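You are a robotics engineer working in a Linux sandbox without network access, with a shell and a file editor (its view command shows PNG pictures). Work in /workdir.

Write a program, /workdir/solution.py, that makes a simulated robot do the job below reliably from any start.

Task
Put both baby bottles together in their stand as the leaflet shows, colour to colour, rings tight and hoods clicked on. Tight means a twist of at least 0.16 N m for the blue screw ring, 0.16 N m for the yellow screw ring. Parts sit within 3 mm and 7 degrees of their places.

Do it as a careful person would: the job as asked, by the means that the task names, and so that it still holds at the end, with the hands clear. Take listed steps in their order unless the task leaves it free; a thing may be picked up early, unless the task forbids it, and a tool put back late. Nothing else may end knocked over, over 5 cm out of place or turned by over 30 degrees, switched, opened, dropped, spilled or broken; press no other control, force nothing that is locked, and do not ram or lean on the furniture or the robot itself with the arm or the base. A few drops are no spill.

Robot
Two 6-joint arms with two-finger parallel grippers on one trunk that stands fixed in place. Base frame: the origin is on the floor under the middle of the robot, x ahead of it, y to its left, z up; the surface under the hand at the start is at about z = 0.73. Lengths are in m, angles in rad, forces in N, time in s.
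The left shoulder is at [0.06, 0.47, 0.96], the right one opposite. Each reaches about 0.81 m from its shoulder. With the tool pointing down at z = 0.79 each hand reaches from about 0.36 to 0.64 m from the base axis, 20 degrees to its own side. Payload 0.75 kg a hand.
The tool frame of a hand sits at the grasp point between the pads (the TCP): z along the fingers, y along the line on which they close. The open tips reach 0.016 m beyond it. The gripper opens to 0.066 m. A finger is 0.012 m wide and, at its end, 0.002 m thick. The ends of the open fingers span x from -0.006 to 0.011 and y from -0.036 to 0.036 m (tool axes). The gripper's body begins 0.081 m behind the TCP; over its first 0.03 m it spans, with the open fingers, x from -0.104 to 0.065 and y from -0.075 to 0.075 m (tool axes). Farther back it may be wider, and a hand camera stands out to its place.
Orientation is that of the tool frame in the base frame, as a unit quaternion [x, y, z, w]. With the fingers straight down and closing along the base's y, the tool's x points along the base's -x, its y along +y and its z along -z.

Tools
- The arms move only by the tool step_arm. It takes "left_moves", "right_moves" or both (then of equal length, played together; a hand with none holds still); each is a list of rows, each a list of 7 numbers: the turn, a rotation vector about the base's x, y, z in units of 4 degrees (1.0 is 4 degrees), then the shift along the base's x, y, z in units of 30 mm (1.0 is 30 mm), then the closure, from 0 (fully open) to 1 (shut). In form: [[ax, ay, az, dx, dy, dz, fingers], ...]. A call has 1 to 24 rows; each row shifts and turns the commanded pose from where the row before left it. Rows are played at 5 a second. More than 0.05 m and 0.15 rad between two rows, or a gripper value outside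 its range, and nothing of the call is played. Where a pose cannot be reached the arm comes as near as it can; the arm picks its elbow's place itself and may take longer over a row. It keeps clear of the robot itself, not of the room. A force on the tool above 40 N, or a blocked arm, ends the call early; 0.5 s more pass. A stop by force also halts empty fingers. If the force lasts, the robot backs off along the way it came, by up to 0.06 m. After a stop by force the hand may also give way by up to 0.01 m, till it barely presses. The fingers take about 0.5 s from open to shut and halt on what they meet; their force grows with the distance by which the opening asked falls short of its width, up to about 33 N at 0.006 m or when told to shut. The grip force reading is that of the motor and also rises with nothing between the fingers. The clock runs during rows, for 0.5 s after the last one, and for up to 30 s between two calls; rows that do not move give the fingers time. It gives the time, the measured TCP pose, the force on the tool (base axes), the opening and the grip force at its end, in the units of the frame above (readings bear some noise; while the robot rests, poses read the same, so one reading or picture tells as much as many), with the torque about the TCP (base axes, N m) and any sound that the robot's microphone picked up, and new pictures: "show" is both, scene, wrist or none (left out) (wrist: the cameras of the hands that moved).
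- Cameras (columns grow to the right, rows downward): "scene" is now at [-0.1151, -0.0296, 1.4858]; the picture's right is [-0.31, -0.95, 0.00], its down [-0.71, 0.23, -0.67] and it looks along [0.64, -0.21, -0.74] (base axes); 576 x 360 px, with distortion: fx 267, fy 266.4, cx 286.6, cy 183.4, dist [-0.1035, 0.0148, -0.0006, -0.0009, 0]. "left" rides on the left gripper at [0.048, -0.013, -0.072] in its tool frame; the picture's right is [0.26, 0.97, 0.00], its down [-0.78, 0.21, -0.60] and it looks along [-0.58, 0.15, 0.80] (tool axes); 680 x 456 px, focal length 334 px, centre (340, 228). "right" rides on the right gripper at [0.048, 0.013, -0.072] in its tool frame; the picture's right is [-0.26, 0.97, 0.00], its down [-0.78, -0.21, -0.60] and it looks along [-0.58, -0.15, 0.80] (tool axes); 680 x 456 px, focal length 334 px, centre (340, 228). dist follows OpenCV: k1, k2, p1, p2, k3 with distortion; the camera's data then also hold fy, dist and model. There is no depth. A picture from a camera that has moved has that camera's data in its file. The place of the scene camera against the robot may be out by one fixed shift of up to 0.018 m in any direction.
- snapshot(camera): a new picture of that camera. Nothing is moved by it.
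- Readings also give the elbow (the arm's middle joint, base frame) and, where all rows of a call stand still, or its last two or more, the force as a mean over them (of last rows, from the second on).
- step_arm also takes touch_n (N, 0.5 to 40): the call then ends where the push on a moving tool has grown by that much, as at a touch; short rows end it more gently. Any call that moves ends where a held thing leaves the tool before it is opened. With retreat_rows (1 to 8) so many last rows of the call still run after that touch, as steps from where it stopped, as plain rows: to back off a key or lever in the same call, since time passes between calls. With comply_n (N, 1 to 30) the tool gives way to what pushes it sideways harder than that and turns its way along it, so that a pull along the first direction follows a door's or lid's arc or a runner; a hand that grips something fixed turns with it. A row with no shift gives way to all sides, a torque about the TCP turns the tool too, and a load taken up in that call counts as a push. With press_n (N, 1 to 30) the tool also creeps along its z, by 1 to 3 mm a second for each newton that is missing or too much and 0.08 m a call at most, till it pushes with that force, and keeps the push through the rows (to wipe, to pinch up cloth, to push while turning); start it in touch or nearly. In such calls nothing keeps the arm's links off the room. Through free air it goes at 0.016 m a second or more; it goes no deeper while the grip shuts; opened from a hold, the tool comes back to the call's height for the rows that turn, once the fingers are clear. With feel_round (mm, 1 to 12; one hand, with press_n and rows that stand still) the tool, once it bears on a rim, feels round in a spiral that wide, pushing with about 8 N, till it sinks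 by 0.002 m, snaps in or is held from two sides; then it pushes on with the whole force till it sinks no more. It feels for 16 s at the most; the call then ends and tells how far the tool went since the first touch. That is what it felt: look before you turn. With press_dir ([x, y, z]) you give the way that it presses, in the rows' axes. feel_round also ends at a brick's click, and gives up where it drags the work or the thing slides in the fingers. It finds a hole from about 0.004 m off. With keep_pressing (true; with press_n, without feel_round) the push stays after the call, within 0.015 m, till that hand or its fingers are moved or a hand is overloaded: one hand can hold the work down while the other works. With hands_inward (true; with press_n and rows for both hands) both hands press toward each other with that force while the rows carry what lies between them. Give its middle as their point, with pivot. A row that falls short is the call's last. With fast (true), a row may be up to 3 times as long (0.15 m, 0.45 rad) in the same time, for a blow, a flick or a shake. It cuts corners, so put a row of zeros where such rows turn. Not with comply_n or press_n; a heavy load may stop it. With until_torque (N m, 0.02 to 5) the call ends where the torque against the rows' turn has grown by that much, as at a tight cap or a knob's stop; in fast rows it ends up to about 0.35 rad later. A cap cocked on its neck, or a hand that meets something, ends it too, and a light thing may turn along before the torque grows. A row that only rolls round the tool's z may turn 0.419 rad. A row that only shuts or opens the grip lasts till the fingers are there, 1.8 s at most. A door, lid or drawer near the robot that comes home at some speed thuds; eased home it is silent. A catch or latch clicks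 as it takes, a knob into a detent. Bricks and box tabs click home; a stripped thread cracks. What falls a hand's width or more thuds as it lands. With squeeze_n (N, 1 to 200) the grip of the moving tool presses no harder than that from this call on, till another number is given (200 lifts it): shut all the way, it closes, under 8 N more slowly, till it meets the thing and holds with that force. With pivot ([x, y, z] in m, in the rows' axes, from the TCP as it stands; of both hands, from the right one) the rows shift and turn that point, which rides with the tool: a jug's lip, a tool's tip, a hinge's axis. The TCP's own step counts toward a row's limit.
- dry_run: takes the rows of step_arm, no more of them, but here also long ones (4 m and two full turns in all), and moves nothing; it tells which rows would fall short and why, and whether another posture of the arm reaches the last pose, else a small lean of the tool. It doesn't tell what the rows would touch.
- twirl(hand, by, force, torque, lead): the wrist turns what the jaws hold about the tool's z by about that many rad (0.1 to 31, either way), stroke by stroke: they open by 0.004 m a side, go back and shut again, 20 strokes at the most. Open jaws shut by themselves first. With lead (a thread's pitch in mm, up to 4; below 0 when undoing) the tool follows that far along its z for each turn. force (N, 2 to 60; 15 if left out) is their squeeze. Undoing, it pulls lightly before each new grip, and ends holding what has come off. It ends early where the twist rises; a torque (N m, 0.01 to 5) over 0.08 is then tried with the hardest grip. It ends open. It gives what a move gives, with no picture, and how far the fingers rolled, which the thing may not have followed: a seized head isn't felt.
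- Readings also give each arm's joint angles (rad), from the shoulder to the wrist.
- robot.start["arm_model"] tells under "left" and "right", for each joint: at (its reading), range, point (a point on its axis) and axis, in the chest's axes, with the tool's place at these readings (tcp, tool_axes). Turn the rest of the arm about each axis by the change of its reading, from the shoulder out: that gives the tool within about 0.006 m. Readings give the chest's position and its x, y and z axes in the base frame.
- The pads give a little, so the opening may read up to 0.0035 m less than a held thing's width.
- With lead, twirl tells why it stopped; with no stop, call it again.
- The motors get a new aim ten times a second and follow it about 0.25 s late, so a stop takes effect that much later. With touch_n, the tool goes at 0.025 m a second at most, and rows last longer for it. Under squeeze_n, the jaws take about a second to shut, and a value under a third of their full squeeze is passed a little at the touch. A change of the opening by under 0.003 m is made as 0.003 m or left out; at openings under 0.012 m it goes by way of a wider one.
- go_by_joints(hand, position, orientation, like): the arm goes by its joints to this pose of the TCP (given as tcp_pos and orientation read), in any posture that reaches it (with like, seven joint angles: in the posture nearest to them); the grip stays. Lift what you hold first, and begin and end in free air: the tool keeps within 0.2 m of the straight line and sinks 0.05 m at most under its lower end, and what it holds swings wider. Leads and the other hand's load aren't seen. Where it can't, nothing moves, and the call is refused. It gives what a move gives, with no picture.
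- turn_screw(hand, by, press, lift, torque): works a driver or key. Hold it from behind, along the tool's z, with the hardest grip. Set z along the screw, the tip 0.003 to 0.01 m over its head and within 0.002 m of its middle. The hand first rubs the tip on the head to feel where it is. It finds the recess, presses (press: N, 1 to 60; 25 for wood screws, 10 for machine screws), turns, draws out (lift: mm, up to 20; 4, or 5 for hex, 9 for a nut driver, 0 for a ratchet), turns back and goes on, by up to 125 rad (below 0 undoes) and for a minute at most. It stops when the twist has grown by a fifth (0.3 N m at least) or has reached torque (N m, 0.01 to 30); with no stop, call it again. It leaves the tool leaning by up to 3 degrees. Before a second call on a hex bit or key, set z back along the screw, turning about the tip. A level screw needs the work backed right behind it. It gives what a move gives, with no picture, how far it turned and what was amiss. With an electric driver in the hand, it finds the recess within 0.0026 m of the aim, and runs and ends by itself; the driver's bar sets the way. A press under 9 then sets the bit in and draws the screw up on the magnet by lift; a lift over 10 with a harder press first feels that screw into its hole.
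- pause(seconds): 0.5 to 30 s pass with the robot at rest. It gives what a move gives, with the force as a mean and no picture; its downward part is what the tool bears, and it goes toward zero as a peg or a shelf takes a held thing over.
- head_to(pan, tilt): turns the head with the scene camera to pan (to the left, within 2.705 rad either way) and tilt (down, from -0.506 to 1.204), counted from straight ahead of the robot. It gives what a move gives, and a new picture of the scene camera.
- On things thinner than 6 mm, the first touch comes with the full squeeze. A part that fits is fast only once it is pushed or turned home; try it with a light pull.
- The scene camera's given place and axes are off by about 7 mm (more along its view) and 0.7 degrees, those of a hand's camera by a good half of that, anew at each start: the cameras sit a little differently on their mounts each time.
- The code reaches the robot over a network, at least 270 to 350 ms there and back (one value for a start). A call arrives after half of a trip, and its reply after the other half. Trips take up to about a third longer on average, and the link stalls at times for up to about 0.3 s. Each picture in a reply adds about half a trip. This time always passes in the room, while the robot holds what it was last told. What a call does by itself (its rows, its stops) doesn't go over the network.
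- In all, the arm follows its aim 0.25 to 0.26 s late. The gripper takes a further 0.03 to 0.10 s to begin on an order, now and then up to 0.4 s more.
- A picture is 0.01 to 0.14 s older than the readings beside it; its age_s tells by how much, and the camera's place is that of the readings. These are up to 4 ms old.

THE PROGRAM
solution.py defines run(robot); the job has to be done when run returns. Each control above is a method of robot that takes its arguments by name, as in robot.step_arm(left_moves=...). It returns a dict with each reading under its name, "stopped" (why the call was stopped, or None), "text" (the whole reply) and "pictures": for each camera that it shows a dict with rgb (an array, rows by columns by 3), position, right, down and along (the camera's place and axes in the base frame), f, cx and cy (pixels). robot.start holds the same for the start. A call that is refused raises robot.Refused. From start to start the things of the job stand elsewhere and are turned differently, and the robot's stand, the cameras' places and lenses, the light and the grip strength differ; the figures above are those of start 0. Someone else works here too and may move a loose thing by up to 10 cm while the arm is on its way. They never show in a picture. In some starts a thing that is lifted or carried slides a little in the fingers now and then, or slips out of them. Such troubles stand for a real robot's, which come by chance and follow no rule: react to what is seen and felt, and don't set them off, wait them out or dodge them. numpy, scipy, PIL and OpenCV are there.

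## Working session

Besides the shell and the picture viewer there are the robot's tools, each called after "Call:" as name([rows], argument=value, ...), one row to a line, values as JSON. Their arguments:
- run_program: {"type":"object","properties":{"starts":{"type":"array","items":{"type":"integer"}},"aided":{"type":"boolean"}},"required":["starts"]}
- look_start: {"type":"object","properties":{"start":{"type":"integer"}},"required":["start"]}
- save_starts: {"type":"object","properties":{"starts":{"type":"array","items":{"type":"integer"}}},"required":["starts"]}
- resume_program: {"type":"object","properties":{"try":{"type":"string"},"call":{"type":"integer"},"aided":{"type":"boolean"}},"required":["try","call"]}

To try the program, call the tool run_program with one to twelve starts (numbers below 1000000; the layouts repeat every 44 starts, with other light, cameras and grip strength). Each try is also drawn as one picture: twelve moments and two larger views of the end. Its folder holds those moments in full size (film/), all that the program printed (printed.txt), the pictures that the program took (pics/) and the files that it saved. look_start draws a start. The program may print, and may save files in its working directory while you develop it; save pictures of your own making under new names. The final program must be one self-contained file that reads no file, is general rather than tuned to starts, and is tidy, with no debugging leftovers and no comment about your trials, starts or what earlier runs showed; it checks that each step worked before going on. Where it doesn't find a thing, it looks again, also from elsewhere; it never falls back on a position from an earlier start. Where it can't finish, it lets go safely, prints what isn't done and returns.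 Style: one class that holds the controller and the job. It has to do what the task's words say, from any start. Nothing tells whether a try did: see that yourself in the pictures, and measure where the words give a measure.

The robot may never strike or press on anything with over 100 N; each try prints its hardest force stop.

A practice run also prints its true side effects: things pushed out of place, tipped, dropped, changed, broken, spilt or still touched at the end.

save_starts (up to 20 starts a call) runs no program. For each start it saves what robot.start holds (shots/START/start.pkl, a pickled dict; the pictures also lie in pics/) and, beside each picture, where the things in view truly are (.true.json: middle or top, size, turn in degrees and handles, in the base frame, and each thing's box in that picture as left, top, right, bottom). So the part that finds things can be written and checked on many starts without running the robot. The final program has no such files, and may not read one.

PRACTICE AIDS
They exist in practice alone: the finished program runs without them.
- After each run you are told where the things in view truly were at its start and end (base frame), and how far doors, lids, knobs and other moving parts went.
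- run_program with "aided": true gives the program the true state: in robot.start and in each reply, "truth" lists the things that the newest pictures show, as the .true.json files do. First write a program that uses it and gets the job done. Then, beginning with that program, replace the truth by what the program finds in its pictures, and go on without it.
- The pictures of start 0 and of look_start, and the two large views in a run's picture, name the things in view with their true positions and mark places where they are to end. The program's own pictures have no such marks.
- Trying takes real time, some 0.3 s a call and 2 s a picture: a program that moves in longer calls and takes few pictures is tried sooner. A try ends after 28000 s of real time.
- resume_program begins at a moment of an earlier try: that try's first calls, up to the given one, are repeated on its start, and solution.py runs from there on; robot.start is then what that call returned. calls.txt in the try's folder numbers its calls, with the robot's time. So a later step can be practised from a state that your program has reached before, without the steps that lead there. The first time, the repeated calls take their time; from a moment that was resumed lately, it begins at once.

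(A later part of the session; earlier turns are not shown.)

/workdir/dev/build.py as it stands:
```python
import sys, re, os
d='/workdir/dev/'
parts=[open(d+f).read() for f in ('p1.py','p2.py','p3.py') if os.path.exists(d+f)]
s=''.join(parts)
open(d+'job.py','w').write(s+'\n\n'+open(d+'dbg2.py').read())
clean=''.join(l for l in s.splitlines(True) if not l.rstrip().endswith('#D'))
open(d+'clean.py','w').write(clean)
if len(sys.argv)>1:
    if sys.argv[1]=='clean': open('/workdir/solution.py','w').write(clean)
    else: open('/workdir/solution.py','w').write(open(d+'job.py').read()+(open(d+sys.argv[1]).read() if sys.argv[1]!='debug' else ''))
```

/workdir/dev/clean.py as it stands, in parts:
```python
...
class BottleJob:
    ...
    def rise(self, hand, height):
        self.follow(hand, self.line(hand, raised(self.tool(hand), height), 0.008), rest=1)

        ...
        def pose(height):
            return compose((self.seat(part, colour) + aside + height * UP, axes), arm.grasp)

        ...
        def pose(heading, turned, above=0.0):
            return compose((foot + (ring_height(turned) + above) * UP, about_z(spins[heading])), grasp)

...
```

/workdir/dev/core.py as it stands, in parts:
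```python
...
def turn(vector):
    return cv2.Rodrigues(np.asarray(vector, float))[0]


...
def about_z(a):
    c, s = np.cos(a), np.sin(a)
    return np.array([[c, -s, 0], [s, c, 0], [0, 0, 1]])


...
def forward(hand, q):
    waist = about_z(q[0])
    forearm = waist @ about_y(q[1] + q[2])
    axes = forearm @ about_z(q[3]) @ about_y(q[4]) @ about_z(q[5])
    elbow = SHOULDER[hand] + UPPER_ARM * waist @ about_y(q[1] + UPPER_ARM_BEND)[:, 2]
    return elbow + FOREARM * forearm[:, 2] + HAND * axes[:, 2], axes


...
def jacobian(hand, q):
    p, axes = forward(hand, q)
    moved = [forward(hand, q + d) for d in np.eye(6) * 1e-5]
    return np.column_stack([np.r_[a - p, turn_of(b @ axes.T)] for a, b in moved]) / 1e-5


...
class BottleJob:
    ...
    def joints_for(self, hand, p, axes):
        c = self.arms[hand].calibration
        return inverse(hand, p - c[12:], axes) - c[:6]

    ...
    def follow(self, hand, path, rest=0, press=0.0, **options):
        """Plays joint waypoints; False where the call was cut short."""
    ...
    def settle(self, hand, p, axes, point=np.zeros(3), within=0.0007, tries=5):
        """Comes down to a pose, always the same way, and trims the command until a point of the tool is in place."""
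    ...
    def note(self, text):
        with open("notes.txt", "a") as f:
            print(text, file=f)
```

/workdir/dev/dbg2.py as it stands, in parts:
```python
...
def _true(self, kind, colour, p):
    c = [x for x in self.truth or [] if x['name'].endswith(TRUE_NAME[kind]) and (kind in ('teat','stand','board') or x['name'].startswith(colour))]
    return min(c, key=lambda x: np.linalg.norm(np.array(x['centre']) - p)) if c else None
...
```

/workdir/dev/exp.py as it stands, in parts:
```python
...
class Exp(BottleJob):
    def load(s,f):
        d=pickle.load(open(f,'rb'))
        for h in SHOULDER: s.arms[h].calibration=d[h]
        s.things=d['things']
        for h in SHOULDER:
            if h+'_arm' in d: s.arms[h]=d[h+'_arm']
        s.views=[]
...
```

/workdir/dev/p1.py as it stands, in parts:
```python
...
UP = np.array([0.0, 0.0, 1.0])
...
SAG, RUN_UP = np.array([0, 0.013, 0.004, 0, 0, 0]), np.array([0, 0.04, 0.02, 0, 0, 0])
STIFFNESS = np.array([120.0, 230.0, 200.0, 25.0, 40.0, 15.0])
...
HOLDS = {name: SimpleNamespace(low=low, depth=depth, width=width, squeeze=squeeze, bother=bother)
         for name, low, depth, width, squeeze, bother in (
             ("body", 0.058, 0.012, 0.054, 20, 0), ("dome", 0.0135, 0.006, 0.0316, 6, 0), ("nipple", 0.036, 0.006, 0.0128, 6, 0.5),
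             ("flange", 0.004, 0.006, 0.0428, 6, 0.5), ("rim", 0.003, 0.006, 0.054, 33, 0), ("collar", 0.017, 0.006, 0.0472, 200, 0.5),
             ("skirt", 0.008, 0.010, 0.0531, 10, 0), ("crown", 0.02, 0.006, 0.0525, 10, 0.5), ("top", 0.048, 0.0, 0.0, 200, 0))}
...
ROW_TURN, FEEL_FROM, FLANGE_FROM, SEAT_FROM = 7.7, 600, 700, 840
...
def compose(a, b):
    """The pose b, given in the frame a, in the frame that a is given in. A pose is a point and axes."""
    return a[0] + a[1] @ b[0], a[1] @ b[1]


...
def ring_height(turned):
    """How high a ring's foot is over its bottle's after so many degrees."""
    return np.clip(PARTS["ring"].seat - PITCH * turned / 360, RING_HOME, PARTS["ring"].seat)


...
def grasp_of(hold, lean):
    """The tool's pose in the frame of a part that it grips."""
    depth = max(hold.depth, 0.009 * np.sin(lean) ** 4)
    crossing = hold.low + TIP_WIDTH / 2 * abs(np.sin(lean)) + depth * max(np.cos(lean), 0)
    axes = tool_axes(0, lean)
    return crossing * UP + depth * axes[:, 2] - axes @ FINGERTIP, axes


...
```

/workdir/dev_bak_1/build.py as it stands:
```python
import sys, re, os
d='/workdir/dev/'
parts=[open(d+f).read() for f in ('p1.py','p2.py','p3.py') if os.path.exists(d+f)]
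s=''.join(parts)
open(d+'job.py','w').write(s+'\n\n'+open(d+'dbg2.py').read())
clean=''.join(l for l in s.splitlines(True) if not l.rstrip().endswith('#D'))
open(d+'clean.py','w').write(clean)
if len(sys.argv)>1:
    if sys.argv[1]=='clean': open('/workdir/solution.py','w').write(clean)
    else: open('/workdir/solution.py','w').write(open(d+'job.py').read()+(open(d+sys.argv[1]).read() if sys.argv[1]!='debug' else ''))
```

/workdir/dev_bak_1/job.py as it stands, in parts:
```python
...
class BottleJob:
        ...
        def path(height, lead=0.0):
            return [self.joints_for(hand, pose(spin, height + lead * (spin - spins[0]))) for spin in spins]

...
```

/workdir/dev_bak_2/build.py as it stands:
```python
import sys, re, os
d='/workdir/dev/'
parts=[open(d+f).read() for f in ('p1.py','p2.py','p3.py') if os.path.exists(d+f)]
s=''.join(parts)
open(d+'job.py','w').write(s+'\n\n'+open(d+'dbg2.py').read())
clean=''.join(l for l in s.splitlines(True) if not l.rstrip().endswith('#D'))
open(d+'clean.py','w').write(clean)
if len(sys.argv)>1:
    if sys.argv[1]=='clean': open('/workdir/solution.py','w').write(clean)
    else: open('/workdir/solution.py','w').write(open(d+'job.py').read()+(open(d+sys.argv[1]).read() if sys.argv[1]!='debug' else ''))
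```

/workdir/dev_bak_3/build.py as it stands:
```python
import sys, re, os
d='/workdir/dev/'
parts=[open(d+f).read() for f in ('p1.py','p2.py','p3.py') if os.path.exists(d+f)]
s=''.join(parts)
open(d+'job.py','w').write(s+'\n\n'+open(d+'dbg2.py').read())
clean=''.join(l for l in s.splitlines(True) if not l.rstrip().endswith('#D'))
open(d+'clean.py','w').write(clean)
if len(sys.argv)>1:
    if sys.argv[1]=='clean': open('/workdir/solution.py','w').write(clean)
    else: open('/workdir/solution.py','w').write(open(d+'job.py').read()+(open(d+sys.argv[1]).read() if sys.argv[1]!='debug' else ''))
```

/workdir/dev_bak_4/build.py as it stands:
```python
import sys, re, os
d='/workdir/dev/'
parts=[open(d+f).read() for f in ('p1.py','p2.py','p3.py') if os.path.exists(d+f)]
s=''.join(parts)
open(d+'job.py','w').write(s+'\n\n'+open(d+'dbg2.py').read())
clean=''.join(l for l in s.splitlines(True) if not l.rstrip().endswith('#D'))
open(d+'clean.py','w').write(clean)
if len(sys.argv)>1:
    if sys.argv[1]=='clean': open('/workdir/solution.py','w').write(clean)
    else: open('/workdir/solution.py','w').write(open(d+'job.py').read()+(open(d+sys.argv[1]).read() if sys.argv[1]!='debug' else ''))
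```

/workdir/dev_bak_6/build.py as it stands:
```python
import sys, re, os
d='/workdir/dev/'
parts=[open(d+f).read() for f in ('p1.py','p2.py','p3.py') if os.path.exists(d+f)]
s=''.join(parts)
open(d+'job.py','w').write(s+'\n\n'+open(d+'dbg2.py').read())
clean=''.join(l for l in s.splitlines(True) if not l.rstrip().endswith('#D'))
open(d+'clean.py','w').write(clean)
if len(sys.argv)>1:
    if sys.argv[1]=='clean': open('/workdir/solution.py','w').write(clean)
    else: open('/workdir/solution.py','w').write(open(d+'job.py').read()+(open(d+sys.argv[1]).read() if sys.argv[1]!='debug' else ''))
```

Call:
resume_program(try="060_start8", call=342, aided=true)

```text
start 8: the program ran to its end; ended at 920 s after 32 calls; force stops 0; side effects: none; picture: runs/061_start8/film.png
truly, at the start (base frame, m): blue baby bottle middle [0.553, 0.121, 0.796], turned 149.0 degrees; bottle teat middle [0.555, -0.058, 0.764], turned -21.0 degrees; yellow baby bottle middle [0.416, -0.333, 0.786], turned 72.0 degrees; bottle teat middle [0.326, 0.002, 0.764], turned -15.0 degrees; blue screw ring middle [0.321, -0.073, 0.75], turned 151.0 degrees; blue bottle hood middle [0.448, 0.198, 0.764], turned -32.0 degrees; yellow screw ring middle [0.35, 0.212, 0.75], turned -63.0 degrees; yellow bottle hood middle [0.462, -0.202, 0.764], turned -86.0 degrees; bottle stand middle [0.45, -0.015, 0.759], turned -90.0 degrees; green draining board middle [0.42, -0.015, 0.735], turned -90.0 degrees
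truly, at the end (base frame, m): blue baby bottle middle [0.445, 0.031, 0.804], turned 121.0 degrees; bottle teat middle [0.503, -0.064, 0.878], turned 9.0 degrees; yellow baby bottle middle [0.502, -0.064, 0.804], turned 139.0 degrees; bottle teat middle [0.445, 0.031, 0.878], turned -12.0 degrees; blue screw ring middle [0.445, 0.031, 0.859], turned 139.0 degrees; blue bottle hood middle [0.448, 0.198, 0.764], turned -32.0 degrees; yellow screw ring middle [0.35, 0.212, 0.75], turned -63.0 degrees; yellow bottle hood middle [0.462, -0.202, 0.764], turned -86.0 degrees; bottle stand middle [0.474, -0.017, 0.759], turned -59.0 degrees; green draining board middle [0.42, -0.015, 0.735], turned -90.0 degrees; bottle leaflet middle [0.732, 0.017, 0.863], turned -85.0 degrees
ess 8 side (0, 4, 0) F [4.4, -8.1, 14.1] T [-0.01, 0.2, 0.24] rel 17 bottle 124 t1 ring [0.449, 0.042, 0.859] 0.848 t1 stand [0.45, -0.014]
bit -2 press 8 side (0, -4, 0) F [-3.6, 8.3, 11.3] T [0.29, -0.21, -0.2] rel 18 bottle 138 t1 ring [0.45, 0.04, 0.859] 0.848 t1 stand [0.45, -0.014]
bit -2 press 8 side (0, -4, 0) F [-0.6, 4.1, 12.6] T [0.48, 0.05, -0.24] rel 18 bottle 153 t0 ring [0.45, 0.039, 0.859] 0.848 t0 stand [0.45, -0.014]
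bit 4 press 8 side (0, -4, 0) F [3.6, -1.1, 14.6] T [0.33, -0.01, 0.19] rel 17 bottle 124 t1 ring [0.451, 0.039, 0.859] 0.848 t1 stand [0.45, -0.015]
bit -2 press 14 side (0, 7, 0) F [0.8, -4.8, 20.7] T [-0.48, 0.44, -0.29] rel 17 bottle 138 t2 ring [0.447, 0.044, 0.86] 0.848 t2 stand [0.45, -0.014]
bit -2 press 14 side (0, 7, 0) F [-4.1, 2.1, 16.7] T [-0.7, 0.26, -0.28] rel 18 bottle 153 t1 ring [0.451, 0.05, 0.859] 0.848 t1 stand [0.46, -0.006]
bit 4 press 14 side (0, 7, 0) F [5.1, -7.4, 20.8] T [-0.34, 0.4, 0.28] rel 18 bottle 124 t1 ring [0.452, 0.049, 0.859] 0.848 t1 stand [0.46, -0.006]
bit -2 press 14 side (0, -7, 0) F [-2.4, 7.5, 15.6] T [0.49, -0.43, -0.25] rel 18 bottle 137 t1 ring [0.45, 0.036, 0.86] 0.848 t2 stand [0.458, -0.019]
bit -2 press 14 side (0, -7, 0) F [-2.3, 9.0, 17.0] T [0.74, -0.16, -0.27] rel 17 bottle 153 t1 ring [0.449, 0.037, 0.86] 0.848 t2 stand [0.458, -0.019]
bit 4 press 14 side (0, -7, 0) F [3.5, 0.5, 17.1] T [0.68, -0.36, 0.18] rel 17 bottle 123 t1 ring [0.449, 0.034, 0.859] 0.848 t1 stand [0.458, -0.019]
bit -2 press 20 side (0, 10, 0) F [-1.8, -2.6, 25.5] T [-0.56, 0.48, -0.31] rel 18 bottle 137 t3 ring [0.45, 0.051, 0.86] 0.848 t3 stand [0.474, -0.002]
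bit -2 press 20 side (0, 10, 0) F [-6.3, 4.9, 24.5] T [-0.93, 0.38, -0.3] rel 18 bottle 153 t2 ring [0.453, 0.056, 0.86] 0.848 t2 stand [0.482, 0.008]
bit 4 press 20 side (0, 10, 0) F [6.0, -10.4, 30.3] T [-0.46, 0.61, 0.3] rel 18 bottle 124 t1 ring [0.455, 0.056, 0.859] 0.848 t1 stand [0.482, 0.008]
bit -2 press 20 side (0, -10, 0) F [-2.9, 10.7, 22.1] T [0.73, -0.44, -0.31] rel 17 bottle 137 t2 ring [0.448, 0.032, 0.86] 0.848 t2 stand [0.474, -0.017]
bit -2 press 20 side (0, -10, 0) F [-3.5, 11.4, 23.8] T [0.89, -0.27, -0.34] rel 18 bottle 152 t2 ring [0.447, 0.033, 0.86] 0.848 t2 stand [0.474, -0.017]
bit 4 press 20 side (0, -10, 0) F [5.4, -0.7, 25.1] T [0.99, -0.51, 0.23] rel 18 bottle 122 t1 ring [0.447, 0.03, 0.859] 0.848 t1 stand [0.474, -0.017]
released rel 18 bottle 121 t0 ring [0.445, 0.031, 0.859] 0.849 t0 stand [0.474, -0.017]
```

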